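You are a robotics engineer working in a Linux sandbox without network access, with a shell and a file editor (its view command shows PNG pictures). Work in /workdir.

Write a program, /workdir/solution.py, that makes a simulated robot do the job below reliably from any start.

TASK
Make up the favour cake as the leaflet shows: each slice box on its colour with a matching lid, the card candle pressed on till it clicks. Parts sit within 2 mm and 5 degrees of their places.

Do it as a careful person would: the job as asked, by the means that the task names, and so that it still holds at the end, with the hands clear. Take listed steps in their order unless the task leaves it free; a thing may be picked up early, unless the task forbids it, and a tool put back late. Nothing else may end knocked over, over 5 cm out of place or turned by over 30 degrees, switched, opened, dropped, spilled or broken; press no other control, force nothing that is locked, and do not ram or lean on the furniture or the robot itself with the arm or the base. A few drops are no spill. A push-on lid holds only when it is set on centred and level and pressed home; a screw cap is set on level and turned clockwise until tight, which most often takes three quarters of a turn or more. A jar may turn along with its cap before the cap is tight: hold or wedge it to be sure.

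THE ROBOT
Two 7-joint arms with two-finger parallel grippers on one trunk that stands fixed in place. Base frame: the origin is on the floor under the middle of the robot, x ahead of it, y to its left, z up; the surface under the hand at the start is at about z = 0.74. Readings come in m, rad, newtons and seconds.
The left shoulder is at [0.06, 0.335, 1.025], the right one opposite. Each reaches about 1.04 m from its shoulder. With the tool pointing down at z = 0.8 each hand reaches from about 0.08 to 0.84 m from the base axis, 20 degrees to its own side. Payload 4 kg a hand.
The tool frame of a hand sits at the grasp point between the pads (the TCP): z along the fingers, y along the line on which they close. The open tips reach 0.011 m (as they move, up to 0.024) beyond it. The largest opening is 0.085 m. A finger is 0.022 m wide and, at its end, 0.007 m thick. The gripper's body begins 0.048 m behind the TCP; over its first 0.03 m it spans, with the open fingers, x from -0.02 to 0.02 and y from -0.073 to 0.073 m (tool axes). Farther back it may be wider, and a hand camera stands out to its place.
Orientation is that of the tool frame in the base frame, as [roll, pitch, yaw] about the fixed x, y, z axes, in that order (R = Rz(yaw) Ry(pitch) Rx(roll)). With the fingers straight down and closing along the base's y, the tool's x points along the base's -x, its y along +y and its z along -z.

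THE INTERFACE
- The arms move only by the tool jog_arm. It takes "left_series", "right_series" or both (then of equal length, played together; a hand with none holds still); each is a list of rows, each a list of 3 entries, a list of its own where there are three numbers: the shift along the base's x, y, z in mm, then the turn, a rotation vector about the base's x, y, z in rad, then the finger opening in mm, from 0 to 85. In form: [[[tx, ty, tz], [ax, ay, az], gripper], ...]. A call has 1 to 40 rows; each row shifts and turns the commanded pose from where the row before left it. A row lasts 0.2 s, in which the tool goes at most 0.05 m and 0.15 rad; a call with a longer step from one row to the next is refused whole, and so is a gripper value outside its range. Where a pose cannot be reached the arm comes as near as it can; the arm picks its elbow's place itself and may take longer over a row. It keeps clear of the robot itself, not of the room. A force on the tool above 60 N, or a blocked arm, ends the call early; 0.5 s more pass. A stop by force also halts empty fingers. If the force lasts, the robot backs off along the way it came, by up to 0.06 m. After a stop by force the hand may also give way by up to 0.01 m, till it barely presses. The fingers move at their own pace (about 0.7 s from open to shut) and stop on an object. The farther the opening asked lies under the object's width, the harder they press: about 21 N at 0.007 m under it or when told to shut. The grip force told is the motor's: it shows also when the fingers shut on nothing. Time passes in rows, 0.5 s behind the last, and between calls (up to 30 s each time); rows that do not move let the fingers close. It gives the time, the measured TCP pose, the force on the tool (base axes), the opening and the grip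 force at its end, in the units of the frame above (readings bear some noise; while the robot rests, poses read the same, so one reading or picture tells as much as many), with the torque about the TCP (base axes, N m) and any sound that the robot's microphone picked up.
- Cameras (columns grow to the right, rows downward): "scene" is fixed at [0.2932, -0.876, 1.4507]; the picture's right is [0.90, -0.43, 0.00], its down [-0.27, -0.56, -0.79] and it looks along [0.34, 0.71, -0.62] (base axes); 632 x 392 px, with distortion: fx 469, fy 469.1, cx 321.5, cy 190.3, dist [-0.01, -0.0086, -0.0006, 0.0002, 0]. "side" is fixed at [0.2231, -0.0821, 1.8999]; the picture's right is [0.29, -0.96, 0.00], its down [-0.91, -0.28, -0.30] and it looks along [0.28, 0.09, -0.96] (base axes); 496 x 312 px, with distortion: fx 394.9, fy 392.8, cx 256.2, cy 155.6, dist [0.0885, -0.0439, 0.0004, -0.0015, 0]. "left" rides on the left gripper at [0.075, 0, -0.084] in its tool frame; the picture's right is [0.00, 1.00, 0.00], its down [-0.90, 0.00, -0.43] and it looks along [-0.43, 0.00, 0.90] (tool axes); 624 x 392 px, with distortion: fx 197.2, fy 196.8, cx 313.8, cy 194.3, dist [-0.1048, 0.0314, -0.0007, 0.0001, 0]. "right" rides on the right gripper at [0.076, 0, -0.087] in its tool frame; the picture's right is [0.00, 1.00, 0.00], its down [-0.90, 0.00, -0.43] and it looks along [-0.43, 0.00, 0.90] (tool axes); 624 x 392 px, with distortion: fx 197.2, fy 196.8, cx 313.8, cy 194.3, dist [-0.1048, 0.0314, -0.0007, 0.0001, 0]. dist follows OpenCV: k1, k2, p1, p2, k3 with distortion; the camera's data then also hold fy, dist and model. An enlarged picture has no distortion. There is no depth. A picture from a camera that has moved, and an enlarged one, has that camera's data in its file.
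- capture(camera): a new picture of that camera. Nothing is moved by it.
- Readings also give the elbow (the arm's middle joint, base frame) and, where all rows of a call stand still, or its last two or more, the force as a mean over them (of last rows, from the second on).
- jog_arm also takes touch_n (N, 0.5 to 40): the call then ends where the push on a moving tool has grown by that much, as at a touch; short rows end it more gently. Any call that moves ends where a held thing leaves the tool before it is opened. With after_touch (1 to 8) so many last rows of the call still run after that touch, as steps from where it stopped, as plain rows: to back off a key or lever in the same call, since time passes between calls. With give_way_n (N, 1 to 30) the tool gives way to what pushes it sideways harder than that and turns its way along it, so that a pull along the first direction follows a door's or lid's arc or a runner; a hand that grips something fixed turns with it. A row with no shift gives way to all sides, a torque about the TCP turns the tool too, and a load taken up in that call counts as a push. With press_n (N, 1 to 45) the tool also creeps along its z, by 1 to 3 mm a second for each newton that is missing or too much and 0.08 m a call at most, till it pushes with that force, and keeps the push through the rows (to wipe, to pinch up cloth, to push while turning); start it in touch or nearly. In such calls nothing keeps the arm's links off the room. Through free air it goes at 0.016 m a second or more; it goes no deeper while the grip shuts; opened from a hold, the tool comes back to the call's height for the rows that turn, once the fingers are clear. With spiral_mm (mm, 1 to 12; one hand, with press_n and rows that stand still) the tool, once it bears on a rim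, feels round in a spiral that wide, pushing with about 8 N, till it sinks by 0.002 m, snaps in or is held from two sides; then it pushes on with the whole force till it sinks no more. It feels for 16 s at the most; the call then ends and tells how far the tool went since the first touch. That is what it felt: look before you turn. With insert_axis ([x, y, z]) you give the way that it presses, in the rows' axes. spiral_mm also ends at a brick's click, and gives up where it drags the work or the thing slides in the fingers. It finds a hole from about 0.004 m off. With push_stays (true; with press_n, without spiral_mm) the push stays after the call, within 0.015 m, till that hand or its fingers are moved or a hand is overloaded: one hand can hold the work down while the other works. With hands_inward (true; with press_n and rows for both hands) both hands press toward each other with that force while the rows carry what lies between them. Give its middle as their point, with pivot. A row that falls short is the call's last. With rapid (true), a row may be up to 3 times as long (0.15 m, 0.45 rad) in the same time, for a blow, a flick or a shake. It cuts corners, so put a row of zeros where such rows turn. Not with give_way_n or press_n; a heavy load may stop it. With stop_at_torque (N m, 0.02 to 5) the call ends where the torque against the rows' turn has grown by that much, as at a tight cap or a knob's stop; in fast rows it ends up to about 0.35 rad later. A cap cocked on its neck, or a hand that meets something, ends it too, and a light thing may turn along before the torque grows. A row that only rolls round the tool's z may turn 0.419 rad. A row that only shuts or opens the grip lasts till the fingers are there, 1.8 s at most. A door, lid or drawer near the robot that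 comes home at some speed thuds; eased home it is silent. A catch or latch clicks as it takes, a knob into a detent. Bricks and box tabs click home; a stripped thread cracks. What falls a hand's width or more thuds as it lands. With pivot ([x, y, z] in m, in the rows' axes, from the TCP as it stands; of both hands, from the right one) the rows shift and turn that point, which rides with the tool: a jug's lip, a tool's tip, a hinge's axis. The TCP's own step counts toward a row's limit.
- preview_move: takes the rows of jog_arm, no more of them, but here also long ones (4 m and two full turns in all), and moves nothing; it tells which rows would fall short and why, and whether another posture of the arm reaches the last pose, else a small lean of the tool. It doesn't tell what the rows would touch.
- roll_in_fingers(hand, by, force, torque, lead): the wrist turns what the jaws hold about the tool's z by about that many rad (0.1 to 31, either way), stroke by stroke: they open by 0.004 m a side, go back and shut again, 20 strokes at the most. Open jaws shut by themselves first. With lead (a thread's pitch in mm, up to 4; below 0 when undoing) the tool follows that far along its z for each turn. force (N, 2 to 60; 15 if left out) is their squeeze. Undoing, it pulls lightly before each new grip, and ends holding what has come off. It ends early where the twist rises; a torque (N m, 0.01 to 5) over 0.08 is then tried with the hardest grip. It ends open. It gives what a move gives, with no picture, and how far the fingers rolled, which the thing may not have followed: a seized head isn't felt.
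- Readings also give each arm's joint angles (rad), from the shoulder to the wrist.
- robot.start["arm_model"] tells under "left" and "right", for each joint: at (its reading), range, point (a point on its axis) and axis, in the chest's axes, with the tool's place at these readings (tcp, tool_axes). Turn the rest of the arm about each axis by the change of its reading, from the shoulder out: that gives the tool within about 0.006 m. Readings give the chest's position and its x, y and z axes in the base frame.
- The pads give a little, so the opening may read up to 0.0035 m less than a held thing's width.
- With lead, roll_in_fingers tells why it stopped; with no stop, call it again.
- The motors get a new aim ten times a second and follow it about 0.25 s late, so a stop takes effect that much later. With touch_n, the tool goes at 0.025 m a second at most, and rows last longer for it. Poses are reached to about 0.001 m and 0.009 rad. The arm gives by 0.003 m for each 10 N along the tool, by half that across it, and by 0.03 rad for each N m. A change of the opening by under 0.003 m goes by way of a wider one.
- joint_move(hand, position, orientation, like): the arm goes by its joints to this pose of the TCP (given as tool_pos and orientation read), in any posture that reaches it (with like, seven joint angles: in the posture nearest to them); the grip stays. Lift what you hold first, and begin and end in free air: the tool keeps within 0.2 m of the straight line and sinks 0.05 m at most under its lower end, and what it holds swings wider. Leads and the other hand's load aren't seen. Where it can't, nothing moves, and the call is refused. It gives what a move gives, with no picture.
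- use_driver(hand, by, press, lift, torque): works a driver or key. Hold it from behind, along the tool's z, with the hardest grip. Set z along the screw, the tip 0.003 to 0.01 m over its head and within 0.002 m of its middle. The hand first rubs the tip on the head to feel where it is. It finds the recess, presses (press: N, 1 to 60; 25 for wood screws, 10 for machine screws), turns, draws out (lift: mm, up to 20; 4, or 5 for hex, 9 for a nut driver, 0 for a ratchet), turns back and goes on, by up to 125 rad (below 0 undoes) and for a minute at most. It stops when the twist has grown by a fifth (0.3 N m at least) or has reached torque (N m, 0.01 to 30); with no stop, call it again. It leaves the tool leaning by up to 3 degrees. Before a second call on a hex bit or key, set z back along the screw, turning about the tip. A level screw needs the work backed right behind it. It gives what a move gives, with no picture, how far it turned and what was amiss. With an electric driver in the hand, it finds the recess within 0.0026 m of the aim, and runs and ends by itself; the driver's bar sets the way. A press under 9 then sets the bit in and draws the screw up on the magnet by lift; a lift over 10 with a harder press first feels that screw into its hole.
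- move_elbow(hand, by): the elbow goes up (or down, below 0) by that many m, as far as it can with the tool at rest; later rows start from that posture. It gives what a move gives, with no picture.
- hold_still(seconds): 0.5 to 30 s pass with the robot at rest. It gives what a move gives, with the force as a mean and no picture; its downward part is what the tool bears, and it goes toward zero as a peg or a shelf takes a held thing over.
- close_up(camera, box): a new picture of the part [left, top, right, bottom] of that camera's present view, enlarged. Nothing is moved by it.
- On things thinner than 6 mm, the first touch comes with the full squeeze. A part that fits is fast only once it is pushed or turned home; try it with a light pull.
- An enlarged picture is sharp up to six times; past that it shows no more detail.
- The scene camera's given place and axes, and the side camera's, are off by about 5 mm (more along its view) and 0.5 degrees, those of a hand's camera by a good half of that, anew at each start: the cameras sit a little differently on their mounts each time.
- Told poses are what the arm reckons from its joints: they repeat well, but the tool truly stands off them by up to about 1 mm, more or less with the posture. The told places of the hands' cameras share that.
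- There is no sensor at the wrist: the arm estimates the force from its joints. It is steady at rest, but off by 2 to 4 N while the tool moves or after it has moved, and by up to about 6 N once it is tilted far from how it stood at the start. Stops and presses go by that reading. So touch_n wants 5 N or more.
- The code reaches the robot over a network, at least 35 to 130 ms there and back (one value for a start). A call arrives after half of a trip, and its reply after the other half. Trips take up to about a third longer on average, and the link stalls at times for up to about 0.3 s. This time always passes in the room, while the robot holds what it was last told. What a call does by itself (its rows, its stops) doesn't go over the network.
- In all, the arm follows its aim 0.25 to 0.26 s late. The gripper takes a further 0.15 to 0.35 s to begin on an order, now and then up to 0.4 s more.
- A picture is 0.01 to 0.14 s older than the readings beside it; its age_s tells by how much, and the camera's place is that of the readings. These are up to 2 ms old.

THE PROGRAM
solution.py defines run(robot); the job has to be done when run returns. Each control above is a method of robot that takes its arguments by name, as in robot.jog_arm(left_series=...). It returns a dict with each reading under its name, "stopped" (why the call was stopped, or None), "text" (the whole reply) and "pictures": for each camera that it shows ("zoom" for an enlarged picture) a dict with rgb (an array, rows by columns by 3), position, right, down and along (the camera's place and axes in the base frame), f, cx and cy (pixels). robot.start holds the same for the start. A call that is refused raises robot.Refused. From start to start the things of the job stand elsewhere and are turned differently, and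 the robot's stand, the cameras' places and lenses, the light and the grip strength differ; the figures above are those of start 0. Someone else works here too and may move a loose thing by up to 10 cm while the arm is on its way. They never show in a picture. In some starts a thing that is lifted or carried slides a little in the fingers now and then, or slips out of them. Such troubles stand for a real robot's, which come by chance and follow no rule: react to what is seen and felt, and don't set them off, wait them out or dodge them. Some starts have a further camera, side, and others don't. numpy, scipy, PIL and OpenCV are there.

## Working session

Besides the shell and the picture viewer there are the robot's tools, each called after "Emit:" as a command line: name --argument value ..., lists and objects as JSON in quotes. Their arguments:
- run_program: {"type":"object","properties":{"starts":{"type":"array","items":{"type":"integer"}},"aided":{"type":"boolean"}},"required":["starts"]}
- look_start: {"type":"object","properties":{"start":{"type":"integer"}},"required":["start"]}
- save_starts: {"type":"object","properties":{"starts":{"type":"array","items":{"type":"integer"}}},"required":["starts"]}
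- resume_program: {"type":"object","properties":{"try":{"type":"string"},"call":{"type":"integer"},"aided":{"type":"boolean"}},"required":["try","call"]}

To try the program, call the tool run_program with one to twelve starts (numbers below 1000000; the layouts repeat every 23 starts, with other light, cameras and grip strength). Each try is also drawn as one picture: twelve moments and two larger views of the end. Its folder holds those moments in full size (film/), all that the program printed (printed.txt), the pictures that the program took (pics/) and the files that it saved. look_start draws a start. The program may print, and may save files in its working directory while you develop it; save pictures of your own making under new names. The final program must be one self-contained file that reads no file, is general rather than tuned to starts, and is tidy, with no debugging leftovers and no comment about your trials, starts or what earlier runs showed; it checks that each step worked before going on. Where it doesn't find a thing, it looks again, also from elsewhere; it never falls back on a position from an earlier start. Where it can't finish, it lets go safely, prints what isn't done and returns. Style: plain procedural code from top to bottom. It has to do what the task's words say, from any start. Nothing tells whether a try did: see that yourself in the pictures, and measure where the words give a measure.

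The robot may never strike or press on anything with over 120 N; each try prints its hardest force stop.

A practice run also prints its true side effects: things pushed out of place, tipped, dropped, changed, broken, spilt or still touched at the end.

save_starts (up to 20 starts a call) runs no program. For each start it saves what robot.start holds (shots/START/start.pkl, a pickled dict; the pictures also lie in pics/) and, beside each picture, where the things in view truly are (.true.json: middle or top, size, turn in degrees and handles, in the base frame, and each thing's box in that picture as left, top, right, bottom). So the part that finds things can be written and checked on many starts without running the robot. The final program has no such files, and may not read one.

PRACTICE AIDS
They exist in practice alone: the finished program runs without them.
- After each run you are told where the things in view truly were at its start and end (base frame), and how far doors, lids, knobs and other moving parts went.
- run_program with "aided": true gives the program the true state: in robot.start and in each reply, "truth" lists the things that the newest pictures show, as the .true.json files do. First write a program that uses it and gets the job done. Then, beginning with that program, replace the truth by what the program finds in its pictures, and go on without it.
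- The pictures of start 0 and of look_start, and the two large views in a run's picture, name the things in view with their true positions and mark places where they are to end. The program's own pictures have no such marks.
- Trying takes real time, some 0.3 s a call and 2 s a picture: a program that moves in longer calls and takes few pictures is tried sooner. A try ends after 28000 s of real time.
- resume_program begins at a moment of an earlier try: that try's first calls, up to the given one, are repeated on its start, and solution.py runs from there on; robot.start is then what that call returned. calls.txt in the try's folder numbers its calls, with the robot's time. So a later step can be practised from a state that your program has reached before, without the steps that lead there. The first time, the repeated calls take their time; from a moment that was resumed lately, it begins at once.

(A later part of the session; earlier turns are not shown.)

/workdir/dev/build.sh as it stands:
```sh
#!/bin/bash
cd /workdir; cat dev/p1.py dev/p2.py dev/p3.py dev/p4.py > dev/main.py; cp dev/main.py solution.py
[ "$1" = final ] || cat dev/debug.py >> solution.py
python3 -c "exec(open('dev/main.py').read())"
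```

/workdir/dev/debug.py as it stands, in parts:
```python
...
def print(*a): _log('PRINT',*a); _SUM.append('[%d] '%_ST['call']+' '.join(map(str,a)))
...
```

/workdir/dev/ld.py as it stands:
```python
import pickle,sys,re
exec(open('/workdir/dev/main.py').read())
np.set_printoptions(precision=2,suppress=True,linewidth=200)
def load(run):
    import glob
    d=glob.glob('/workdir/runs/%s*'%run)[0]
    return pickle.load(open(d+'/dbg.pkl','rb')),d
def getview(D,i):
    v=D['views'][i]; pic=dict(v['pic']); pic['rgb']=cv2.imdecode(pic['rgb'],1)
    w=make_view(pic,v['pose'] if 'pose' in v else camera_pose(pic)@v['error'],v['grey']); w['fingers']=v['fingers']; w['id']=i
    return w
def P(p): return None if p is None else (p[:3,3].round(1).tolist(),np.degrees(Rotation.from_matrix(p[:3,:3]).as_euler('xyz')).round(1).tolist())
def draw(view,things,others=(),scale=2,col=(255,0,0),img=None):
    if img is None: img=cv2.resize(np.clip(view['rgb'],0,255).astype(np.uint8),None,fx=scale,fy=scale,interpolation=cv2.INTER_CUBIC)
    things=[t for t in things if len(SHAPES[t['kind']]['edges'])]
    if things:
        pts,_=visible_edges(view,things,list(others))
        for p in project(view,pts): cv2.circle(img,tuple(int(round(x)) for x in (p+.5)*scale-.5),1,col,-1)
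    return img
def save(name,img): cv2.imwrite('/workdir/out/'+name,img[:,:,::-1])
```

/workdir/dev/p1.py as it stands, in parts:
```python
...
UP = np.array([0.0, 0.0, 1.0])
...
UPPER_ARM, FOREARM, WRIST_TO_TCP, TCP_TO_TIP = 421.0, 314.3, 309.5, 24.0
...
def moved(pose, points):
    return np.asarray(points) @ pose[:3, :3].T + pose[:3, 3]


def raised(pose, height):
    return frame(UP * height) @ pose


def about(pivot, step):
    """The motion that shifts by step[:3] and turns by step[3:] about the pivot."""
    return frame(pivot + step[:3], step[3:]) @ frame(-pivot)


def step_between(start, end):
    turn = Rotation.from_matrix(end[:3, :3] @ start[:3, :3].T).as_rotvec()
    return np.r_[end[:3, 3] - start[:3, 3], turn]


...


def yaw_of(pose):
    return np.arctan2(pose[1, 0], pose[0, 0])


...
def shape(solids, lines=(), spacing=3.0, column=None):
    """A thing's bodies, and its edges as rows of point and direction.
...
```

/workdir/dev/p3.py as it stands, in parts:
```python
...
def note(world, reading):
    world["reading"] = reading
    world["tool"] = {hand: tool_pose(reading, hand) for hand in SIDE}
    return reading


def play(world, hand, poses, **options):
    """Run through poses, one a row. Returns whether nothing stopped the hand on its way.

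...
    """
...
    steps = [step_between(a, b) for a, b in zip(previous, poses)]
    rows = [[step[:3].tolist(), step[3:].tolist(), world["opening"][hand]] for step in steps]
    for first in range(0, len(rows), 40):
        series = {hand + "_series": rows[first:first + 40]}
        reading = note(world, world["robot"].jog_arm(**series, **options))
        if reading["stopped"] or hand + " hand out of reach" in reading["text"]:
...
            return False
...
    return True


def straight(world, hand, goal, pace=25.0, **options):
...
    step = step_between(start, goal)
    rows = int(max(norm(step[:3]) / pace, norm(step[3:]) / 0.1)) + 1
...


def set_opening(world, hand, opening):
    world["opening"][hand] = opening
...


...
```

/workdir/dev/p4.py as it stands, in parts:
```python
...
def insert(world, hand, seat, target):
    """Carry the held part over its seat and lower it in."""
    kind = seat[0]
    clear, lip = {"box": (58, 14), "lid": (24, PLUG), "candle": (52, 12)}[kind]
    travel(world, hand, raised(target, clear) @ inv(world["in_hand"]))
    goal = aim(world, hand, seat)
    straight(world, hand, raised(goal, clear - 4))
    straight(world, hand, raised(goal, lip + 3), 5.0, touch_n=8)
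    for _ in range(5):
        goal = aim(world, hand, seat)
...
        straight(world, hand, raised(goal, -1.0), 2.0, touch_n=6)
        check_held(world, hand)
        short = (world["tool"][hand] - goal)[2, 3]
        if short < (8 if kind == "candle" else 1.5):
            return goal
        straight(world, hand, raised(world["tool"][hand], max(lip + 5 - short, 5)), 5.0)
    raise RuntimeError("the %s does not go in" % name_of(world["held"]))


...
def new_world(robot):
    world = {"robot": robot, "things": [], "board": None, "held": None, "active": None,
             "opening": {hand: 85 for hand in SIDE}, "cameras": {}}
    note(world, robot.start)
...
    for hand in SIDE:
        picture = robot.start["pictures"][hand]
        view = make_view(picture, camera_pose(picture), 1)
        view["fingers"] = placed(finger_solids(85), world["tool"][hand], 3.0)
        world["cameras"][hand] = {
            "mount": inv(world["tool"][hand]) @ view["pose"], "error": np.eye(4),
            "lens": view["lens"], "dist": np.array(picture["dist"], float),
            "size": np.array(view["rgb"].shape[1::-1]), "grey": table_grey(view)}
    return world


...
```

```bash
cd /workdir && cat runs/010_start0/exp.txt
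```

```text
[600.3  -0.6 899.5]
(0.2, 0, 0)
[[ 0.2  0.4  0.6  0.8  1.0  1.2  1.4  1.6  1.8  2.0  2.2  2.4  2.2  2.0  1.8  1.6  1.4  1.2  1.0  0.8  0.6  0.4  0.2  0.0]
 [ 0.0  0.0  0.0  0.0  0.0  0.0  0.0  0.0  0.0  0.0  0.0  0.0  0.0  0.0  0.0  0.0  0.0  0.0  0.0  0.0  0.0  0.0  0.0  0.0]
 [ 0.0  0.0  0.0  0.0  0.0  0.0  0.0  0.0  0.0  0.0  0.0  0.0  0.0  0.0  0.0  0.0  0.0  0.0  0.0  0.0  0.0  0.0  0.0  0.0]
 [ 0.0  0.0  0.0  0.6  0.6  0.6  2.2  2.2  2.2  2.2  2.2  2.2  2.2  2.2  2.2  2.2  2.2  2.2  0.6  0.6  0.6  0.6  0.6 -0.3]
 [ 0.0  0.0  0.0 -0.1 -0.1 -0.1  0.4  0.4  0.4  0.4  0.4  0.4  0.4  0.4  0.3  0.4  0.4  0.4  0.0  0.0  0.0  0.0  0.0  0.2]
 [ 0.0  0.0  0.0  0.4  0.3  0.3  0.2  0.3  0.3  0.3  0.3  0.3  0.3  0.3  0.3  0.3  0.3  0.3  0.4  0.4  0.4  0.4  0.4  0.3]]
(0, 0.2, 0)
[[ 0.0  0.0  0.0  0.0  0.0  0.0  0.0  0.0  0.0  0.0  0.0  0.0  0.0  0.0  0.0  0.0  0.0  0.0  0.0  0.0  0.0  0.0  0.0  0.0]
 [ 0.2  0.4  0.6  0.8  1.0  1.2  1.4  1.6  1.8  2.0  2.2  2.4  2.2  2.0  1.8  1.6  1.4  1.2  1.0  0.8  0.6  0.4  0.2  0.0]
 [ 0.0  0.0  0.0  0.0  0.0  0.0  0.0  0.0  0.0  0.0  0.0  0.0  0.0  0.0  0.0  0.0  0.0  0.0  0.0  0.0  0.0  0.0  0.0  0.0]
 [-0.3 -0.3 -0.3  0.0  0.0  0.0  0.0  0.0  0.8  0.7 -0.1  0.0  0.0  0.0  0.0 -0.1 -0.5 -0.5 -0.5  0.5  0.5  0.2  0.2  0.2]
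 [ 0.2  0.2  0.2  1.4  1.4  1.4  1.4  1.4  2.3  2.2  2.7  2.7  2.7  2.7  2.7  2.7  1.8  1.8  1.8  1.1  1.1  0.3  0.3  0.3]
 [ 0.3  0.3  0.3  0.1  0.0  0.0  0.0  0.0  0.4  0.4 -0.1  0.0  0.0  0.0  0.0  0.0 -0.1  0.0  0.0  0.1  0.1  0.1  0.1  0.1]]
(0.15, 0.15, 0)
[[ 0.2  0.3  0.5  0.6  0.8  0.9  1.1  1.2  1.3  1.5  1.6  1.8  1.6  1.5  1.3  1.2  1.1  0.9  0.8  0.6  0.4  0.3  0.1 -0.0]
 [ 0.2  0.3  0.5  0.6  0.8  0.9  1.1  1.2  1.3  1.5  1.6  1.8  1.6  1.5  1.3  1.2  1.1  0.9  0.8  0.6  0.4  0.3  0.1 -0.0]
 [ 0.0  0.0  0.0  0.0  0.0  0.0  0.0  0.0  0.0  0.0  0.0  0.0  0.0  0.0  0.0  0.0  0.0  0.0  0.0  0.0  0.0  0.0  0.0  0.0]
 [ 0.2  0.2  0.2  0.2  0.4  0.4  0.4  0.4  0.4  0.4  0.4  1.9  1.9  0.6  0.6  0.6  0.6  0.6  0.6  0.6  0.6 -0.1  0.0 -0.1]
 [ 0.3  0.3  0.3  0.3  1.1  1.1  1.1  1.1  1.1  1.1  1.1  1.6  1.6  1.0  1.0  1.0  1.0  1.0  1.0  1.0  1.0  0.3  0.3  0.3]
 [ 0.1  0.1  0.1  0.1  0.2  0.1  0.1  0.1  0.1  0.1  0.1  0.0  0.0  0.2  0.2  0.2  0.2  0.2  0.2  0.2  0.2  0.1  0.2  0.2]]
-1 1 {}
[[ -1.0  -2.0  -3.0  -4.0  -5.0  -6.0  -7.0  -8.0  -9.0 -10.0 -11.0 -12.0]
 [  0.1  -0.1   0.1   0.0   0.0   0.0   0.0   0.0  -0.1   0.0   0.0  -0.2]
 [  0.2   0.2   0.2   0.3   0.4   0.2   0.2   0.2   0.3   0.2   0.2   0.3]
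 [ -0.9  -1.8  -2.8  -4.0  -4.8  -6.0  -6.9  -7.7  -8.8  -9.8 -10.9 -11.8]
 [  0.1   0.0   0.0   0.1   0.1  -0.1   0.1  -0.1  -0.2   0.1  -0.1  -0.2]
 [  0.1  -0.1   0.2   0.0  -0.2   0.0   0.0  -0.1  -0.1  -0.1  -0.1   0.0]
 [ -0.9  -1.8  -2.9  -3.7  -5.0  -6.0  -6.9  -7.9  -8.8  -9.9 -10.8 -11.9]]
-3 2 {}
[[-15.0 -18.0 -21.0 -24.0 -27.0 -30.0 -33.0 -36.0 -39.0 -42.0 -45.0 -48.0]
 [  0.1   0.1   0.2   0.1   0.2   0.1   0.3   0.0  -0.1   0.0  -0.2  -0.1]
 [  0.0   0.1   0.2   0.3   0.1   0.2   0.1   0.2   0.3   0.2   0.1   0.3]
 [-15.2 -18.3 -21.3 -23.7 -26.6 -29.7 -32.6 -35.2 -38.5 -42.0 -45.0 -47.6]
 [ -0.2   0.3   0.1   0.1   0.0   0.0   0.3  -0.2  -0.3   0.3  -0.3  -0.3]
 [ -0.2  -0.1  -0.2  -0.3  -0.2  -0.2  -0.3  -0.1   0.0  -0.3  -0.2   0.1]
 [-15.0 -18.2 -21.1 -24.0 -26.5 -29.6 -32.5 -35.2 -38.6 -41.9 -45.1 -47.5]]
-3 6 {'touch_n': 8}
[[-51.0 -54.0 -57.0 -60.0 -63.0 -66.0 -69.0 -72.0 -75.0 -78.0 -81.0 -84.0]
 [ -0.3   0.0   0.0   0.0   0.2   0.0   0.0   0.1   0.2  -0.3  -0.1  -0.5]
 [  0.3   0.2   0.4   0.1   0.1   0.1   0.1   0.0   0.1   0.0   0.3   0.1]
 [-50.8 -53.4 -56.3 -59.4 -62.1 -65.2 -68.3 -71.1 -74.5 -77.8 -80.9 -84.0]
 [ -0.5   0.1   0.1   0.1   0.1  -0.2   0.0   0.0   0.1  -0.2  -0.2  -0.3]
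 [ -0.1  -0.1  -0.2   0.0  -0.1  -0.1  -0.3  -0.3  -0.1  -0.2  -0.1  -0.2]
 [-51.0 -53.5 -56.5 -59.5 -62.3 -65.3 -68.4 -71.4 -74.5 -77.8 -81.1 -84.0]]
```

```bash
cd /workdir && python3 - <<'E'
s=open('dev/p3.py').read()
a=s.index('def play('); b=s.index('def set_opening')
s=s[:a]+'''def play(world, hand, poses, **options):
    """Run through poses, one a row. Returns whether nothing stopped the hand on its way.

    Rows count from the commanded pose, which is followed here and drawn toward the measured one.
    """
    previous = [world["commanded"][hand]] + poses[:-1]
    steps = [step_between(a, b) for a, b in zip(previous, poses)]
    rows = [[step[:3].tolist(), step[3:].tolist(), world["opening"][hand]] for step in steps]
    for first in range(0, len(rows), 40):
        series = {hand + "_series": rows[first:first + 40]}
        reading = note(world, world["robot"].jog_arm(**series, **options))
        if reading["stopped"] or hand + " hand out of reach" in reading["text"]:
            world["commanded"][hand] = world["tool"][hand]
            return False
    world["commanded"][hand] = partway(poses[-1], world["tool"][hand], 0.3)
    return True


def straight(world, hand, goal, pace=25.0, **options):
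    start = world["commanded"][hand]
    step = step_between(start, goal)
    rows = int(max(norm(step[:3]) / pace, norm(step[3:]) / 0.1)) + 1
    poses = [partway(start, goal, (i + 1) / rows) for i in range(rows)]
    return play(world, hand, poses + [goal], **options)


'''+s[b:]
s=s.replace('play(world, hand, [world["tool"][hand]])','play(world, hand, [world["commanded"][hand]])')
open('dev/p3.py','w').write(s)
s=open('dev/p1.py').read()
if 'def partway' not in s:
  s=s.replace('def yaw_of','''def partway(start, end, share):
    return about(start[:3, 3], share * step_between(start, end)) @ start


def yaw_of''')
open('dev/p1.py','w').write(s)
s=open('dev/p4.py').read()
s=s.replace('    settle(world, hand, goal, [TCP_TO_TIP * UP], 0.8)\n','')
a=s.index('        foot = moved(world["in_hand"]'); b=s.index('        straight(world, hand, raised(goal, -1.0)')
s=s[:a]+'        straight(world, hand, raised(goal, lip + 1.5))\n'+s[b:]
s=s.replace('''    note(world, robot.start)
''','''    note(world, robot.start)
    world["commanded"] = dict(world["tool"])
''')
open('dev/p4.py','w').write(s)
E
dev/build.sh
```

```text
(no output)
```

Emit:
run_program --starts '[0,1,2,3]' --aided true

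```text
start 0: the program ran to its end; ended at 277 s after 176 calls; force stops 0; side effects: cake box is still touched; picture: runs/011_start0/film.png
truly, at the start (base frame, m): cake board middle [0.615, -0.02, 0.754], turned -90.0 degrees; pink slice box middle [0.544, 0.192, 0.762], turned -35.0 degrees; pink slice lid middle [0.765, -0.107, 0.754], turned -96.0 degrees; yellow slice box middle [0.751, 0.163, 0.762], turned -110.0 degrees; yellow slice lid middle [0.668, -0.356, 0.754], turned 92.0 degrees; teal slice box middle [0.623, 0.343, 0.762], turned -102.0 degrees; teal slice lid middle [0.551, -0.256, 0.754], turned -83.0 degrees; pink slice box middle [0.42, 0.0, 0.762], turned -86.0 degrees; pink slice lid middle [0.355, -0.375, 0.754], turned 95.0 degrees; yellow slice box middle [0.4, 0.31, 0.762], turned -112.0 degrees; yellow slice lid middle [0.712, -0.253, 0.754], turned 30.0 degrees; teal slice box middle [0.75, 0.309, 0.762], turned -79.0 degrees; teal slice lid middle [0.82, -0.403, 0.754], turned 129.0 degrees; card candle middle [0.756, 0.072, 0.8], turned -73.0 degrees; peg block middle [0.756, 0.072, 0.75], turned -73.0 degrees
truly, at the end (base frame, m): cake board middle [0.611, -0.021, 0.754], turned -88.0 degrees; pink slice box middle [0.566, -0.024, 0.783], turned 92.0 degrees; pink slice lid middle [0.765, -0.107, 0.754], turned -96.0 degrees; yellow slice box middle [0.59, -0.061, 0.768], turned 152.0 degrees; yellow slice lid middle [0.668, -0.356, 0.754], turned 92.0 degrees; teal slice box middle [0.634, -0.06, 0.768], turned -149.0 degrees; teal slice lid middle [0.551, -0.256, 0.754], turned -83.0 degrees; pink slice box middle [0.656, -0.02, 0.768], turned -88.0 degrees; pink slice lid middle [0.355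, -0.375, 0.754], turned 95.0 degrees; yellow slice box middle [0.632, 0.018, 0.768], turned -28.0 degrees; yellow slice lid middle [0.712, -0.253, 0.754], turned 30.0 degrees; teal slice box middle [0.75, 0.309, 0.762], turned -79.0 degrees; teal slice lid middle [0.82, -0.403, 0.754], turned 129.0 degrees; card candle middle [0.756, 0.072, 0.8], turned -73.0 degrees; peg block middle [0.756, 0.072, 0.75], turned -73.0 degrees; leaflet middle [0.913, -0.011, 0.873], turned -90.0 degrees
[176] the pink box does not go in
real 241 s cpu 22 s, 63 pictures

start 1: the program ran to its end; ended at 369 s after 210 calls; force stops 0; side effects: cake lid is still touched; picture: runs/011_start1/film.png
truly, at the start (base frame, m): cake board middle [0.615, -0.02, 0.754], turned -90.0 degrees; pink slice box middle [0.393, -0.034, 0.762], turned -101.0 degrees; pink slice lid middle [0.815, -0.376, 0.754], turned 32.0 degrees; yellow slice box middle [0.433, 0.208, 0.762], turned -148.0 degrees; yellow slice lid middle [0.501, -0.214, 0.754], turned 10.0 degrees; teal slice box middle [0.649, 0.377, 0.762], turned 154.0 degrees; teal slice lid middle [0.615, -0.216, 0.754], turned 112.0 degrees; pink slice box middle [0.57, 0.177, 0.762], turned -137.0 degrees; pink slice lid middle [0.389, -0.3, 0.754], turned 71.0 degrees; yellow slice box middle [0.407, 0.349, 0.762], turned 83.0 degrees; yellow slice lid middle [0.729, -0.228, 0.754], turned 133.0 degrees; teal slice box middle [0.807, 0.289, 0.762], turned -167.0 degrees; teal slice lid middle [0.678, -0.363, 0.754], turned -167.0 degrees; card candle middle [0.755, -0.02, 0.8], turned -88.0 degrees; peg block middle [0.755, -0.02, 0.75], turned -88.0 degrees; leaflet middle [0.896, -0.03, 0.873], turned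 -91.0 degrees
truly, at the end (base frame, m): cake board middle [0.614, -0.02, 0.754], turned -90.0 degrees; pink slice box middle [0.569, -0.021, 0.768], turned 90.0 degrees; pink slice lid middle [0.815, -0.376, 0.754], turned 32.0 degrees; yellow slice box middle [0.637, 0.019, 0.768], turned -30.0 degrees; yellow slice lid middle [0.501, -0.214, 0.754], turned 10.0 degrees; teal slice box middle [0.637, -0.059, 0.768], turned -150.0 degrees; teal slice lid middle [0.636, -0.071, 0.808], turned -151.0 degrees; pink slice box middle [0.659, -0.021, 0.768], turned -90.0 degrees; pink slice lid middle [0.389, -0.3, 0.754], turned 71.0 degrees; yellow slice box middle [0.592, -0.059, 0.768], turned 150.0 degrees; yellow slice lid middle [0.729, -0.228, 0.754], turned 133.0 degrees; teal slice box middle [0.592, 0.019, 0.768], turned 30.0 degrees; teal slice lid middle [0.678, -0.363, 0.754], turned -167.0 degrees; card candle middle [0.755, -0.02, 0.8], turned -88.0 degrees; peg block middle [0.755, -0.02, 0.75], turned -88.0 degrees; leaflet middle [0.896, -0.03, 0.873], turned -91.0 degrees
[118] the yellow box slipped out of the fingers
[128] the yellow box slipped out of the fingers
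[210] the teal lid does not go in
real 293 s cpu 26 s, 74 pictures

start 2: the program ran to its end; ended at 338 s after 208 calls; force stops 0; side effects: cake lid is still touched; picture: runs/011_start2/film.png
truly, at the start (base frame, m): cake board middle [0.606, -0.036, 0.754], turned -89.0 degrees; pink slice box middle [0.52, 0.148, 0.762], turned 62.0 degrees; pink slice lid middle [0.796, -0.403, 0.754], turned 90.0 degrees; yellow slice box middle [0.646, 0.145, 0.762], turned -153.0 degrees; yellow slice lid middle [0.414, -0.075, 0.754], turned 87.0 degrees; teal slice box middle [0.628, 0.278, 0.762], turned 70.0 degrees; teal slice lid middle [0.556, -0.267, 0.754], turned 95.0 degrees; pink slice box middle [0.39, 0.037, 0.762], turned -108.0 degrees; pink slice lid middle [0.576, -0.379, 0.754], turned 160.0 degrees; yellow slice box middle [0.49, 0.293, 0.762], turned -128.0 degrees; yellow slice lid middle [0.654, -0.273, 0.754], turned 33.0 degrees; teal slice box middle [0.772, 0.311, 0.762], turned 154.0 degrees; teal slice lid middle [0.791, -0.287, 0.754], turned -18.0 degrees; card candle middle [0.733, 0.151, 0.8], turned -88.0 degrees; peg block middle [0.733, 0.151, 0.75], turned -88.0 degrees
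truly, at the end (base frame, m): cake board middle [0.606, -0.036, 0.754], turned -89.0 degrees; pink slice box middle [0.65, -0.036, 0.768], turned -89.0 degrees; pink slice lid middle [0.796, -0.403, 0.754], turned 90.0 degrees; yellow slice box middle [0.584, -0.076, 0.768], turned 151.0 degrees; yellow slice lid middle [0.414, -0.075, 0.754], turned 87.0 degrees; teal slice box middle [0.582, 0.001, 0.768], turned 31.0 degrees; teal slice lid middle [0.629, -0.076, 0.798], turned -149.0 degrees; pink slice box middle [0.561, -0.037, 0.768], turned 91.0 degrees; pink slice lid middle [0.65, -0.036, 0.807], turned -88.0 degrees; yellow slice box middle [0.627, 0.003, 0.768], turned -28.0 degrees; yellow slice lid middle [0.654, -0.273, 0.754], turned 33.0 degrees; teal slice box middle [0.629, -0.075, 0.768], turned -149.0 degrees; teal slice lid middle [0.791, -0.287, 0.754], turned -18.0 degrees; card candle middle [0.733, 0.151, 0.8], turned -88.0 degrees; peg block middle [0.733, 0.151, 0.75], turned -88.0 degrees; leaflet middle [0.898, 0.017, 0.873], turned -90.0 degrees
[62] the teal box is no longer where it was
[208] the pink lid does not go in
real 278 s cpu 24 s, 75 pictures

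start 3: the program ran to its end; ended at 338 s after 211 calls; force stops 0; side effects: cake lid is still touched; picture: runs/011_start3/film.png
truly, at the start (base frame, m): cake board middle [0.601, 0.032, 0.754], turned -91.0 degrees; pink slice box middle [0.511, 0.289, 0.762], turned -80.0 degrees; pink slice lid middle [0.724, -0.138, 0.754], turned 145.0 degrees; yellow slice box middle [0.743, 0.364, 0.762], turned 3.0 degrees; yellow slice lid middle [0.395, -0.105, 0.754], turned -133.0 degrees; teal slice box middle [0.642, 0.419, 0.762], turned -82.0 degrees; teal slice lid middle [0.68, -0.378, 0.754], turned 7.0 degrees; pink slice box middle [0.65, 0.24, 0.762], turned -91.0 degrees; pink slice lid middle [0.393, -0.368, 0.754], turned 149.0 degrees; yellow slice box middle [0.384, 0.032, 0.762], turned -110.0 degrees; yellow slice lid middle [0.508, -0.175, 0.754], turned -98.0 degrees; teal slice box middle [0.503, 0.428, 0.762], turned 48.0 degrees; teal slice lid middle [0.609, -0.184, 0.754], turned -72.0 degrees; card candle middle [0.749, 0.12, 0.8], turned -90.0 degrees
truly, at the end (base frame, m): cake board middle [0.6, 0.032, 0.754], turned -90.0 degrees; pink slice box middle [0.555, 0.033, 0.768], turned 89.0 degrees; pink slice lid middle [0.646, 0.03, 0.807], turned -90.0 degrees; yellow slice box middle [0.623, 0.071, 0.768], turned -30.0 degrees; yellow slice lid middle [0.395, -0.105, 0.754], turned -133.0 degrees; teal slice box middle [0.623, -0.007, 0.768], turned -150.0 degrees; teal slice lid middle [0.68, -0.378, 0.754], turned 7.0 degrees; pink slice box middle [0.645, 0.031, 0.768], turned -90.0 degrees; pink slice lid middle [0.393, -0.368, 0.754], turned 149.0 degrees; yellow slice box middle [0.578, -0.007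, 0.768], turned 149.0 degrees; yellow slice lid middle [0.508, -0.175, 0.754], turned -98.0 degrees; teal slice box middle [0.578, 0.071, 0.768], turned 30.0 degrees; teal slice lid middle [0.609, -0.184, 0.754], turned -72.0 degrees; card candle middle [0.749, 0.12, 0.8], turned -90.0 degrees; peg block middle [0.749, 0.12, 0.75], turned -90.0 degrees; leaflet middle [0.904, -0.003, 0.873], turned -85.0 degrees
[211] the pink lid does not go in
real 284 s cpu 26 s, 76 pictures
```

```bash
cd /workdir; for s in 0 1; do echo == $s; tail -n 44 runs/011_start$s/log.txt | sed 's/jog_arm//; s/ q \[.*\] !! .*row/ row/; s/ q \[.*//; s/: the force on.*//' | cut -c1-170 | head -30; done
```

```text
== 0
[152 243s]   .  left 6  [560.6, 214.5, 808.5] F [2.0, -0.6, -1.6] w 0.0023 15.3
[153 249s]   .  left 27  [536.5, -17.3, 851.2] F [1.7, 0.8, -0.7] w 0.0023 15.6
[154 249s]   fit#90 box 1 ([564.5, -17.4, 802.5], [1.9, -0.0, -179.8]) share 0.78 moved 2.9
[154 249s] INHAND change ([0.0, -1.5, -2.6], [1.9, -0.3, -0.1])
[154 249s]   fit#91 board 5 ([611.1, -18.4, 741.2], [0.0, -0.3, 0.7]) share 0.88 moved 0.3
[154 249s] AIM ([0.8, -1.6, 55.5], [1.9, -0.3, -0.6]) goal [537.3 -20.8 795.5]
[155 250s]   .  left 2  [536.5, -20.7, 850.1] F [0.7, 0.7, -1.4] w 0.0023 15.9
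[156 253s]   .  left 9 {'touch_n': 8} [536.6, -20.8, 812.6] F [0.7, 0.9, -1.6] w 0.0023 15.3
[157 253s]   fit#92 box 1 ([564.1, -19.1, 761.7], [-1.3, -0.3, -179.6]) share 0.90 moved 2.6
[157 253s] INHAND change ([0.9, 0.2, -2.4], [-1.2, -0.8, -0.3])
[157 253s]   fit#93 board 5 ([610.9, -18.5, 741.3], [0.2, -0.2, 0.8]) share 0.84 moved 0.3
[157 253s] AIM ([1.2, -0.1, 14.6], [-1.2, -0.5, -0.4]) goal [537.3 -20.  797.8]
[158 254s]   .  left 2  [537.0, -20.1, 813.9] F [0.7, 0.4, -1.6] w 0.0023 15.2
[159 257s]   .  left 10 {'touch_n': 6} [537.1, -19.3, 800.6] F [-0.5, 0.5, 3.4] w 0.0023 15.5
[160 258s]   .  left 5  [537.0, -19.5, 815.2] F [-0.1, 0.4, -1.3] w 0.0023 15.6
[161 258s]   fit#94 box 1 ([565.4, -19.2, 763.7], [-0.1, 0.5, -179.3]) share 0.87 moved 1.2
[161 258s] INHAND change ([-0.4, 0.7, -0.9], [0.1, 0.4, -0.0])
[161 258s]   fit#95 board 5 ([611.2, -18.7, 741.6], [0.2, -0.3, 0.9]) share 0.85 moved 0.5
[161 258s] AIM ([0.2, -0.3, 16.3], [0.1, 0.2, -0.2]) goal [537.5 -20.  799. ]
[162 259s]   .  left 2  [536.9, -20.2, 813.8] F [1.0, 0.7, -1.8] w 0.0023 15.3
[163 262s]   .  left 10 {'touch_n': 6} [537.2, -19.6, 800.7] F [-0.8, 1.4, 4.5] w 0.0023 15.7
[164 264s]   .  left 5  [536.8, -19.4, 816.4] F [0.7, 0.2, -3.0] w 0.0023 15.5
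[165 264s]   fit#96 box 1 ([564.6, -18.8, 764.9], [-0.1, -0.1, -179.0]) share 0.92 moved 0.4
[165 264s] INHAND change ([0.2, -0.3, 0.2], [-0.1, -0.2, 0.0])
[165 264s]   fit#97 board 5 ([611.1, -18.7, 741.6], [0.1, -0.3, 1.1]) share 0.87 moved 0.1
[165 264s] AIM ([0.9, -0.9, 17.5], [0.0, -0.4, -0.1]) goal [537.4 -20.3 798.7]
[166 265s]   .  left 2  [536.6, -20.7, 812.9] F [1.1, -0.6, 0.0] w 0.0023 15.4
[167 267s]   .  left 10 {'touch_n': 6} [537.1, -19.7, 807.7] F [1.5, 0.6, -1.9] w 0.0023 14.8 row's line, as far along as the tool got"]
[168 268s]   .  left 3  [537.7, -20.0, 818.1] F [0.8, 0.0, -1.6] w 0.0023 15.4
[169 268s]   fit#98 box 1 ([566.2, -19.8, 766.5], [0.2, 0.6, -178.8]) share 0.91 moved 0.6
== 1
[188 343s] INHAND change ([-7.3, 5.2, 1.1], [7.4, -3.3, -0.3])
[188 343s]   fit#106 board 7 ([613.2, -19.4, 741.4], [0.0, 0.1, 0.0]) share 0.64 moved 1.7
[188 343s] AIM ([-5.5, 5.9, 25.1], [7.2, -3.4, -0.5]) goal [643.3 -73.7 820.9]
[189 345s]   .  right 3  [643.9, -73.7, 840.3] F [0.6, -1.7, 1.1] w 0.0132 35.8
[190 346s]   .  right 3 {'touch_n': 8} [644.5, -73.8, 834.7] F [-0.8, -0.7, 5.0] w 0.0132 36.1
[191 346s]   fit#107 lid 1 ([635.9, -61.0, 798.0], [-0.1, -1.1, -60.0]) share 0.78 moved 1.9
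[191 346s] INHAND change ([0.7, -1.7, -0.5], [-0.4, -0.8, -0.1])
[191 346s]   fit#108 board 7 ([613.5, -19.5, 741.4], [0.0, 0.1, -0.0]) share 0.56 moved 0.4
[191 346s]   fit#109 board 7 ([613.6, -19.5, 741.4], [0.0, 0.1, -0.0]) share 0.58 moved 0.4
[191 346s] AIM ([1.2, -0.8, 13.2], [-0.0, -1.2, -0.1]) goal [644.9 -72.9 821.2]
[192 348s]   .  right 2  [645.7, -72.3, 833.0] F [-1.2, -1.1, 6.5] w 0.0132 35.5
[193 349s]   .  right 7 {'touch_n': 6} [645.5, -72.3, 831.4] F [-0.6, -0.7, 3.1] w 0.0132 36.1 row's line, as far along as the tool got"]
[194 351s]   .  right 3  [645.2, -72.9, 835.5] F [0.8, -1.3, -1.2] w 0.0132 35.5
[195 351s]   fit#110 lid 1 ([636.3, -59.4, 798.2], [0.3, -0.7, -60.0]) share 0.83 moved 0.9
[195 351s] INHAND change ([-0.0, -0.0, -0.9], [0.1, -0.8, -0.1])
[195 351s]   fit#111 board 7 ([613.8, -19.4, 741.5], [0.0, 0.1, 0.0]) share 0.56 moved 0.3
[195 351s]   fit#112 board 7 ([613.8, -19.4, 741.5], [0.0, 0.1, 0.0]) share 0.55 moved 0.3
[195 351s] AIM ([-0.0, 0.1, 13.3], [0.3, -0.8, -0.2]) goal [645.6 -73.3 821.9]
[196 352s]   .  right 2  [645.3, -73.8, 831.9] F [0.5, -0.8, 3.8] w 0.0132 35.7
[197 354s]   .  right 7 {'touch_n': 6} [645.2, -73.2, 830.8] F [-0.4, -0.2, 2.1] w 0.0132 36.0 row's line, as far along as the tool got"]
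[198 355s]   .  right 3  [645.3, -73.5, 835.9] F [0.1, 0.9, -0.5] w 0.0132 36.4
[199 355s]   fit#113 lid 1 ([639.4, -58.0, 798.3], [1.1, -0.8, -60.1]) share 0.81 moved 4.0
[199 355s] INHAND change ([0.3, 3.9, -0.6], [1.4, -0.9, -0.2])
[199 355s]   fit#114 board 7 ([613.9, -19.5, 741.4], [-0.0, 0.0, 0.1]) share 0.62 moved 0.1
[199 355s] AIM ([0.3, 3.5, 13.4], [1.2, -0.8, -0.3]) goal [643.1 -75.  822.3]
[200 357s]   .  right 2  [643.4, -75.3, 831.7] F [0.9, 0.0, 2.1] w 0.0132 35.6
[201 358s]   .  right 7 {'touch_n': 6} [643.6, -75.1, 831.5] F [0.6, -0.7, 2.8] w 0.0132 35.6 row's line, as far along as the tool got"]
[202 360s]   .  right 3  [643.6, -76.0, 836.0] F [0.1, -0.5, -0.1] w 0.0132 35.5
[203 360s]   fit#115 lid 1 ([636.3, -60.7, 798.0], [-0.1, -0.8, -59.4]) share 0.82 moved 0.7
[203 360s] INHAND change ([-0.1, -0.3, -0.6], [-0.0, -0.7, 0.1])
```

```bash
cd /workdir && cat > dev/sf.py <<'E'
# sf.py run out cols fitno...   draws fits
exec(open('/workdir/dev/ld.py').read())
D,d=load(sys.argv[1]); cols=int(sys.argv[3]); ims=[]
sc=2 if cols==1 else 1.25 if cols==2 else 0.85
for n in sys.argv[4:]:
    img=None
    for m,col in zip(n.split(','),((255,0,0),(0,0,255))):
        if m[0] in 'vr':
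            v=getview(D,int(m[1:])); img=draw(v,[],scale=sc)
            if m[0]=='v':
                for t in D['views'][v['id']]['things']: img=draw(v,[t],scale=sc,img=img)
        else:
            f=D['fits'][int(m)]; v=getview(D,f['view'])
            img=draw(v,[dict(t,pose=f['result'][0]@t['pose']) for t in f['things']],f['others'],sc,col,img)
    c=np.zeros((int(392*sc)+2,int(624*sc)+2,3),np.uint8); img=img[:c.shape[0],:c.shape[1]]; c[:img.shape[0],:img.shape[1]]=img
    cv2.putText(c,n,(5,20),0,.7,(255,255,0),2); ims.append(c)
while len(ims)%cols: ims.append(ims[0]*0)
save(sys.argv[2],np.vstack([np.hstack(ims[i:i+cols]) for i in range(0,len(ims),cols)]))
E
cat > dev/lg.sh <<'E'
#!/bin/bash
# lg.sh run from to
awk -F'[][ ]' -v a=$2 -v b=$3 '$2>=a && $2<=b' /workdir/runs/$1*/log.txt | sed "s/ jog_arm//; s/ q \[[-0-9., ]*\]//; s/: the force on the tool changed.*/ TOUCH/; s/ (left hand)//; s/ (right hand)//; s/, /,/g; s/'touch_n': /t/" | cut -c1-220
E
chmod +x dev/lg.sh; python3 dev/sf.py 011_start1 a.png 2 105,106 107,109 r195 113,114; dev/lg.sh 011_start1 178 188
```

```text
[178 322s]   . left 4  [588.6,48.5,835.9] F [-0.9,-0.8,-0.9] w 0.0139 0.1 
[179 322s]   fit#101 board 6 ([614.4,-20.7,741.6],[0.0,0.0,-0.2]) share 0.73 moved 0.5
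[179 322s]   fit#102 box 1 ([591.7,18.9,748.3],[0.1,-0.2,120.2]) share 0.87 moved 0.4
[179 322s] SEATED ('box',2) ([0.1,0.0,0.7],[0.1,-0.2,0.4])
[179 322s] FILL ('lid',5)
[179 322s] PLAN teal lid ([613.7,-215.9,740.0],[-0.1,-0.0,-158.4]) 0.55 right lean 0 to None ()
[179 322s] PLAN teal lid ([677.7,-363.7,740.7],[-0.0,-0.1,-76.9]) 0.55 right lean 0 to None ()
[179 322s] PICK teal lid right ([613.7,-215.9,740.0],[-0.1,-0.0,-158.4])
[180 327s]   . left 19  [380.0,560.8,1039.6] F [0.8,-0.9,-1.0] w 0.0139 0.0 
[181 331s]   . right 14  [608.3,-218.5,827.9] F [0.4,-0.2,-0.3] w 0.0317 0.0 
[182 331s]   fit#103 lid 1 ([614.7,-216.3,741.3],[-0.1,-0.1,-158.3]) share 0.84 moved 1.7
[183 332s]   . right 2  [608.8,-218.5,822.2] F [0.2,-0.1,-0.3] w 0.0317 0.1 
[184 335s]   . right 10 {t8} [608.9,-218.4,779.4] F [0.6,0.5,0.5] w 0.0317 0.1 
[185 336s]   . right 1  [608.9,-218.4,779.6] F [1.1,0.5,0.5] w 0.0132 35.8 
[186 338s]   . right 6  [609.0,-218.6,799.9] F [-0.4,-0.6,0.3] w 0.0132 35.9 
[187 343s]   . right 20  [640.6,-66.5,846.5] F [1.0,-0.1,1.0] w 0.0132 35.7 
[188 343s]   fit#104 lid 1 ([636.8,-58.5,809.1],[0.2,-0.7,-60.5]) share 0.63 moved 2.1
[188 343s]   fit#105 lid 1 ([637.9,-51.7,809.9],[7.2,-3.3,-60.3]) share 0.67 moved 9.0
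[188 343s] INHAND change ([-7.3,5.2,1.1],[7.4,-3.3,-0.3])
[188 343s]   fit#106 board 7 ([613.2,-19.4,741.4],[0.0,0.1,0.0]) share 0.64 moved 1.7
[188 343s] AIM ([-5.5,5.9,25.1],[7.2,-3.4,-0.5]) goal [643.3 -73.7 820.9]
```

View /workdir/out/a.png

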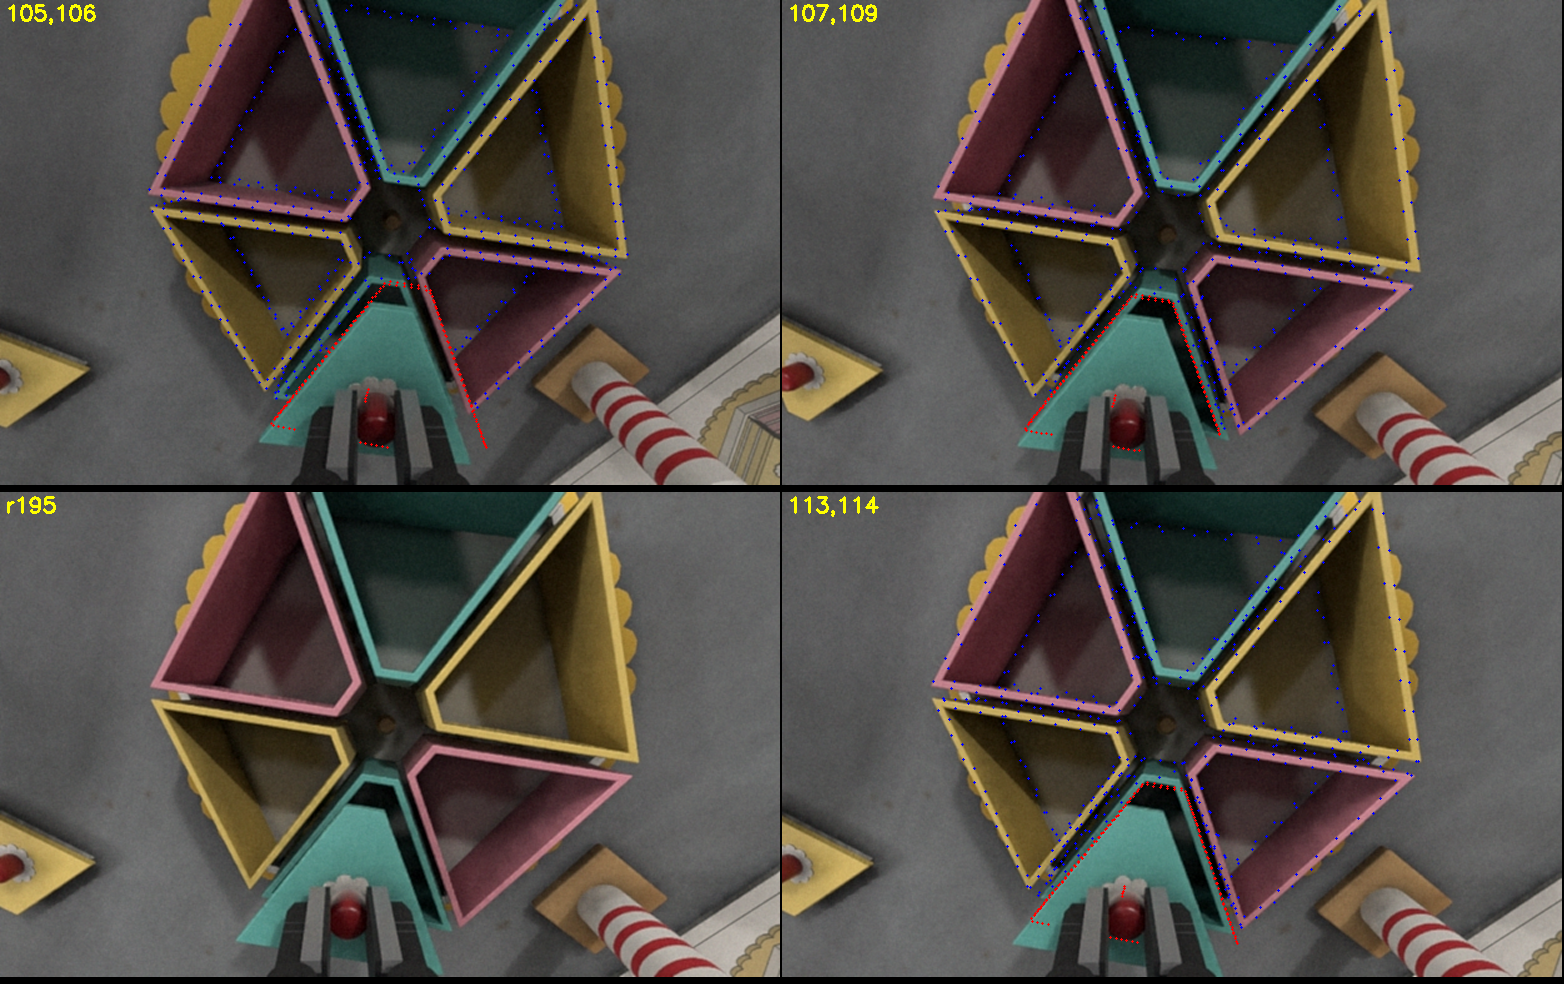

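```bash
cd /workdir && dev/lg.sh 011_start2 168 208 | grep -E 'AIM|SEATED|\{t6|lid 1' | cut -c1-140; echo; dev/lg.sh 011_start3 186 211 | grep -E 'AIM|SEATED|\{t6|lid 1' | cut -c1-140; echo; dev/lg.sh 011_start1 113 132 | grep -v fit#; for s in 0 1 2 3; do grep -h INHAND runs/011_start$s/log.txt | python3 -c "
import sys,re
for l in sys.stdin:
    a=eval(l[l.index('(['):])
    if max(map(abs,a[0]))>1.5 or max(map(abs,a[1]))>1.5: print($s,l.strip())"; done
```

```text
[170 287s]   fit#82 lid 1 ([630.2,-74.7,810.3],[0.2,0.3,-58.8]) share 0.92 moved 0.9
[170 287s] AIM ([0.3,1.0,25.6],[-0.1,0.1,-0.1]) goal [632.3 -81.6 821.8]
[173 290s]   fit#84 lid 1 ([629.8,-75.2,795.2],[0.2,0.3,-58.8]) share 0.95 moved 0.2
[173 290s] AIM ([0.1,0.5,10.3],[-0.1,0.1,-0.1]) goal [632.2 -82.1 821.8]
[175 293s]   . right 7 {t6} [632.6,-81.8,822.9] F [0.6,-0.6,6.0] w 0.0136 39.2 
[178 295s]   fit#87 lid 1 ([629.3,-75.4,785.5],[-0.1,0.1,-58.8]) share 0.93 moved 0.7
[178 295s] SEATED ('lid',5) ([0.3,-0.1,0.8],[-0.4,0.0,-0.1])
[180 300s]   fit#88 lid 1 ([576.2,-379.0,741.6],[-0.2,-0.1,-109.8]) share 0.96 moved 2.1
[186 313s]   fit#89 lid 1 ([652.4,-34.1,808.8],[0.8,-1.5,1.5]) share 0.89 moved 1.0
[186 313s] AIM ([0.9,1.4,23.5],[0.7,-1.3,-0.1]) goal [658.7 -35.8 822.4]
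[189 315s]   fit#91 lid 1 ([652.3,-35.0,796.7],[0.1,-0.8,1.5]) share 0.89 moved 1.1
[189 315s] AIM ([1.0,0.2,11.1],[0.0,-0.6,-0.1]) goal [658.2 -35.8 821.8]
[191 319s]   . right 7 {t6} [659.7,-35.4,823.9] F [0.0,-0.6,1.6] w 0.0136 39.5 !! ["stopped in row 7 TOUCH
[193 320s]   fit#93 lid 1 ([653.4,-34.9,798.6],[0.1,-0.7,1.7]) share 0.94 moved 0.6
[193 320s] AIM ([1.7,0.4,12.8],[-0.0,-0.5,0.1]) goal [658.6 -36.  821.3]
[195 323s]   . right 6 {t6} [659.6,-35.7,824.3] F [-0.2,-1.1,2.6] w 0.0136 40.0 !! ["stopped in row 6 TOUCH
[197 325s]   fit#95 lid 1 ([653.3,-35.3,798.1],[0.2,-0.7,1.6]) share 0.92 moved 0.4
[197 325s] AIM ([2.0,0.1,12.7],[0.2,-0.4,0.2]) goal [658.2 -36.  820.7]
[199 328s]   . right 7 {t6} [659.3,-35.9,823.7] F [0.5,-1.2,3.2] w 0.0136 39.6 !! ["stopped in row 7 TOUCH
[201 329s]   fit#97 lid 1 ([652.9,-35.3,798.5],[0.4,-1.0,1.6]) share 0.88 moved 0.3
[201 329s] AIM ([1.9,-0.0,13.1],[0.3,-0.7,0.2]) goal [657.9 -35.8 820.4]
[203 332s]   . right 6 {t6} [658.8,-35.5,824.0] F [0.1,-0.5,2.8] w 0.0136 40.1 !! ["stopped in row 6 TOUCH
[205 333s]   fit#99 lid 1 ([652.2,-35.0,798.3],[0.3,-1.4,1.5]) share 0.89 moved 0.7
[205 333s] AIM ([1.4,0.3,13.1],[0.4,-0.9,0.1]) goal [657.5 -35.9 819.7]
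[207 337s]   . right 7 {t6} [658.0,-35.4,824.1] F [0.7,-0.6,2.0] w 0.0136 39.8 !! ["stopped in row 7 TOUCH

[189 314s]   fit#110 lid 1 ([647.4,34.0,811.8],[-1.0,-0.1,0.0]) share 0.82 moved 2.9
[189 314s] AIM ([1.0,1.7,25.9],[-0.9,0.0,0.1]) goal [651.4  29.1 822.7]
[192 316s]   fit#112 lid 1 ([645.8,32.5,797.2],[-0.0,-1.0,-0.1]) share 0.89 moved 1.0
[192 316s] AIM ([-0.6,0.2,11.1],[0.1,-0.8,0.1]) goal [652.4  28.4 822.2]
[194 320s]   . right 7 {t6} [652.8,28.9,825.2] F [-1.5,0.3,1.9] w 0.0131 44.7 !! ["stopped in row 7 TOUCH
[196 321s]   fit#114 lid 1 ([647.0,32.2,798.9],[-0.0,-1.5,-0.4]) share 0.94 moved 0.4
[196 321s] AIM ([1.0,-0.2,13.3],[0.1,-1.4,-0.1]) goal [652.4  29.  821.4]
[198 324s]   . right 6 {t6} [653.4,29.3,825.9] F [-0.2,0.4,2.0] w 0.0131 44.8 !! ["stopped in row 6 TOUCH
[200 325s]   fit#116 lid 1 ([648.1,32.6,798.0],[-0.0,-0.8,-0.3]) share 0.90 moved 1.3
[200 325s] AIM ([1.8,0.3,12.5],[0.1,-0.8,-0.1]) goal [651.8  28.7 820.5]
[202 328s]   . right 6 {t6} [653.4,29.4,825.7] F [-1.8,0.0,1.8] w 0.0131 44.7 !! ["stopped in row 6 TOUCH
[204 330s]   fit#118 lid 1 ([647.9,32.8,797.8],[0.2,-0.4,-0.3]) share 0.90 moved 0.3
[204 330s] AIM ([1.7,0.5,12.2],[0.3,-0.4,0.0]) goal [651.8  28.6 820.3]
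[206 333s]   . right 6 {t6} [653.3,29.4,825.9] F [-2.1,-0.3,1.3] w 0.0131 45.3 !! ["stopped in row 6 TOUCH
[208 334s]   fit#120 lid 1 ([646.9,32.0,796.0],[0.4,-0.8,-0.4]) share 0.92 moved 1.4
[208 334s] AIM ([0.8,-0.0,10.5],[0.5,-0.7,-0.1]) goal [652.9  29.2 821.1]
[210 337s]   . right 6 {t6} [654.0,29.2,825.7] F [0.9,-0.4,2.2] w 0.0131 44.6 !! ["stopped in row 6 TOUCH

[114 200s]   . left 2  [413.4,367.4,830.6] F [2.3,-0.3,1.5] w 0.0201 0.0 
[115 202s]   . left 10 {t8} [409.9,368.9,787.5] F [0.6,-0.2,-0.6] w 0.0201 0.0 
[116 204s]   . left 1  [410.3,368.7,787.8] F [0.2,-0.2,-1.3] w 0.0023 31.1 
[117 206s]   . left 6  [410.6,368.8,808.4] F [0.5,-0.3,-2.1] w 0.0023 30.1 
[118 209s]   . left 25  [507.3,115.5,854.6] F [-1.2,-3.2,-0.3] w 0.0 29.2 !! ['stopped in row 15: the held thing left the tool; the commanded pose is now the measured one']
[118 209s] PRINT the yellow box slipped out of the fingers
[118 209s] FILL ('box',4)
[119 212s]   . left 11  [481.1,63.5,1029.2] F [0.2,-0.3,-0.8] w 0.0848 0.0 
[121 212s] PLAN yellow box ([463.7,216.0,741.2],[-0.1,-0.0,-171.5]) 0.37 left lean 0 to None ()
[121 212s] PICK yellow box left ([463.7,216.0,741.2],[-0.1,-0.0,-171.5])
[122 218s]   . left 22  [437.9,213.9,835.3] F [0.7,-0.8,-0.3] w 0.0208 0.1 
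[124 220s]   . left 2  [437.1,212.7,830.7] F [0.5,-1.1,0.1] w 0.0208 0.1 
[125 222s]   . left 10 {t8} [437.3,211.2,786.2] F [-0.1,-1.2,-0.6] w 0.0208 0.0 
[126 223s]   . left 1  [437.2,211.1,786.2] F [-0.3,-1.2,-0.6] w 0.0023 30.1 
[127 225s]   . left 6  [437.1,211.3,806.1] F [0.6,-1.2,-1.8] w 0.0023 29.6 
[128 228s]   . left 21  [465.1,149.1,851.2] F [-0.2,-0.8,-0.1] w 0.0 29.0 !! ['stopped in row 9: the held thing left the tool; the commanded pose is now the measured one']
[128 228s] PRINT the yellow box slipped out of the fingers
[128 228s] FILL ('box',4)
[129 232s]   . left 21  [479.7,62.2,1030.8] F [0.2,-0.6,-0.4] w 0.0851 0.1 
[131 232s] PLAN yellow box ([446.8,214.5,741.2],[-0.2,0.1,-171.7]) 0.38 left lean 4 to None ()
[131 232s] PICK yellow box left ([446.8,214.5,741.2],[-0.2,0.1,-171.7])
[132 239s]   . left 22  [420.2,207.3,835.6] F [1.0,-0.6,-1.1] w 0.0201 0.0 
0 [106 174s] INHAND change ([0.7, -1.6, -3.1], [-0.5, -0.8, -0.2])
0 [154 249s] INHAND change ([0.0, -1.5, -2.6], [1.9, -0.3, -0.1])
0 [157 253s] INHAND change ([0.9, 0.2, -2.4], [-1.2, -0.8, -0.3])
0 [173 273s] INHAND change ([-0.3, -0.7, -1.7], [1.5, 0.1, 0.2])
1 [188 343s] INHAND change ([-7.3, 5.2, 1.1], [7.4, -3.3, -0.3])
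1 [191 346s] INHAND change ([0.7, -1.7, -0.5], [-0.4, -0.8, -0.1])
1 [199 355s] INHAND change ([0.3, 3.9, -0.6], [1.4, -0.9, -0.2])
3 [189 314s] INHAND change ([1.5, 1.9, 1.5], [-0.8, -0.2, 0.5])
```

```bash
cd /workdir && python3 dev/sf.py 011_start2 a.png 2 88 87,86 91 99
```

```text
(no output)
```

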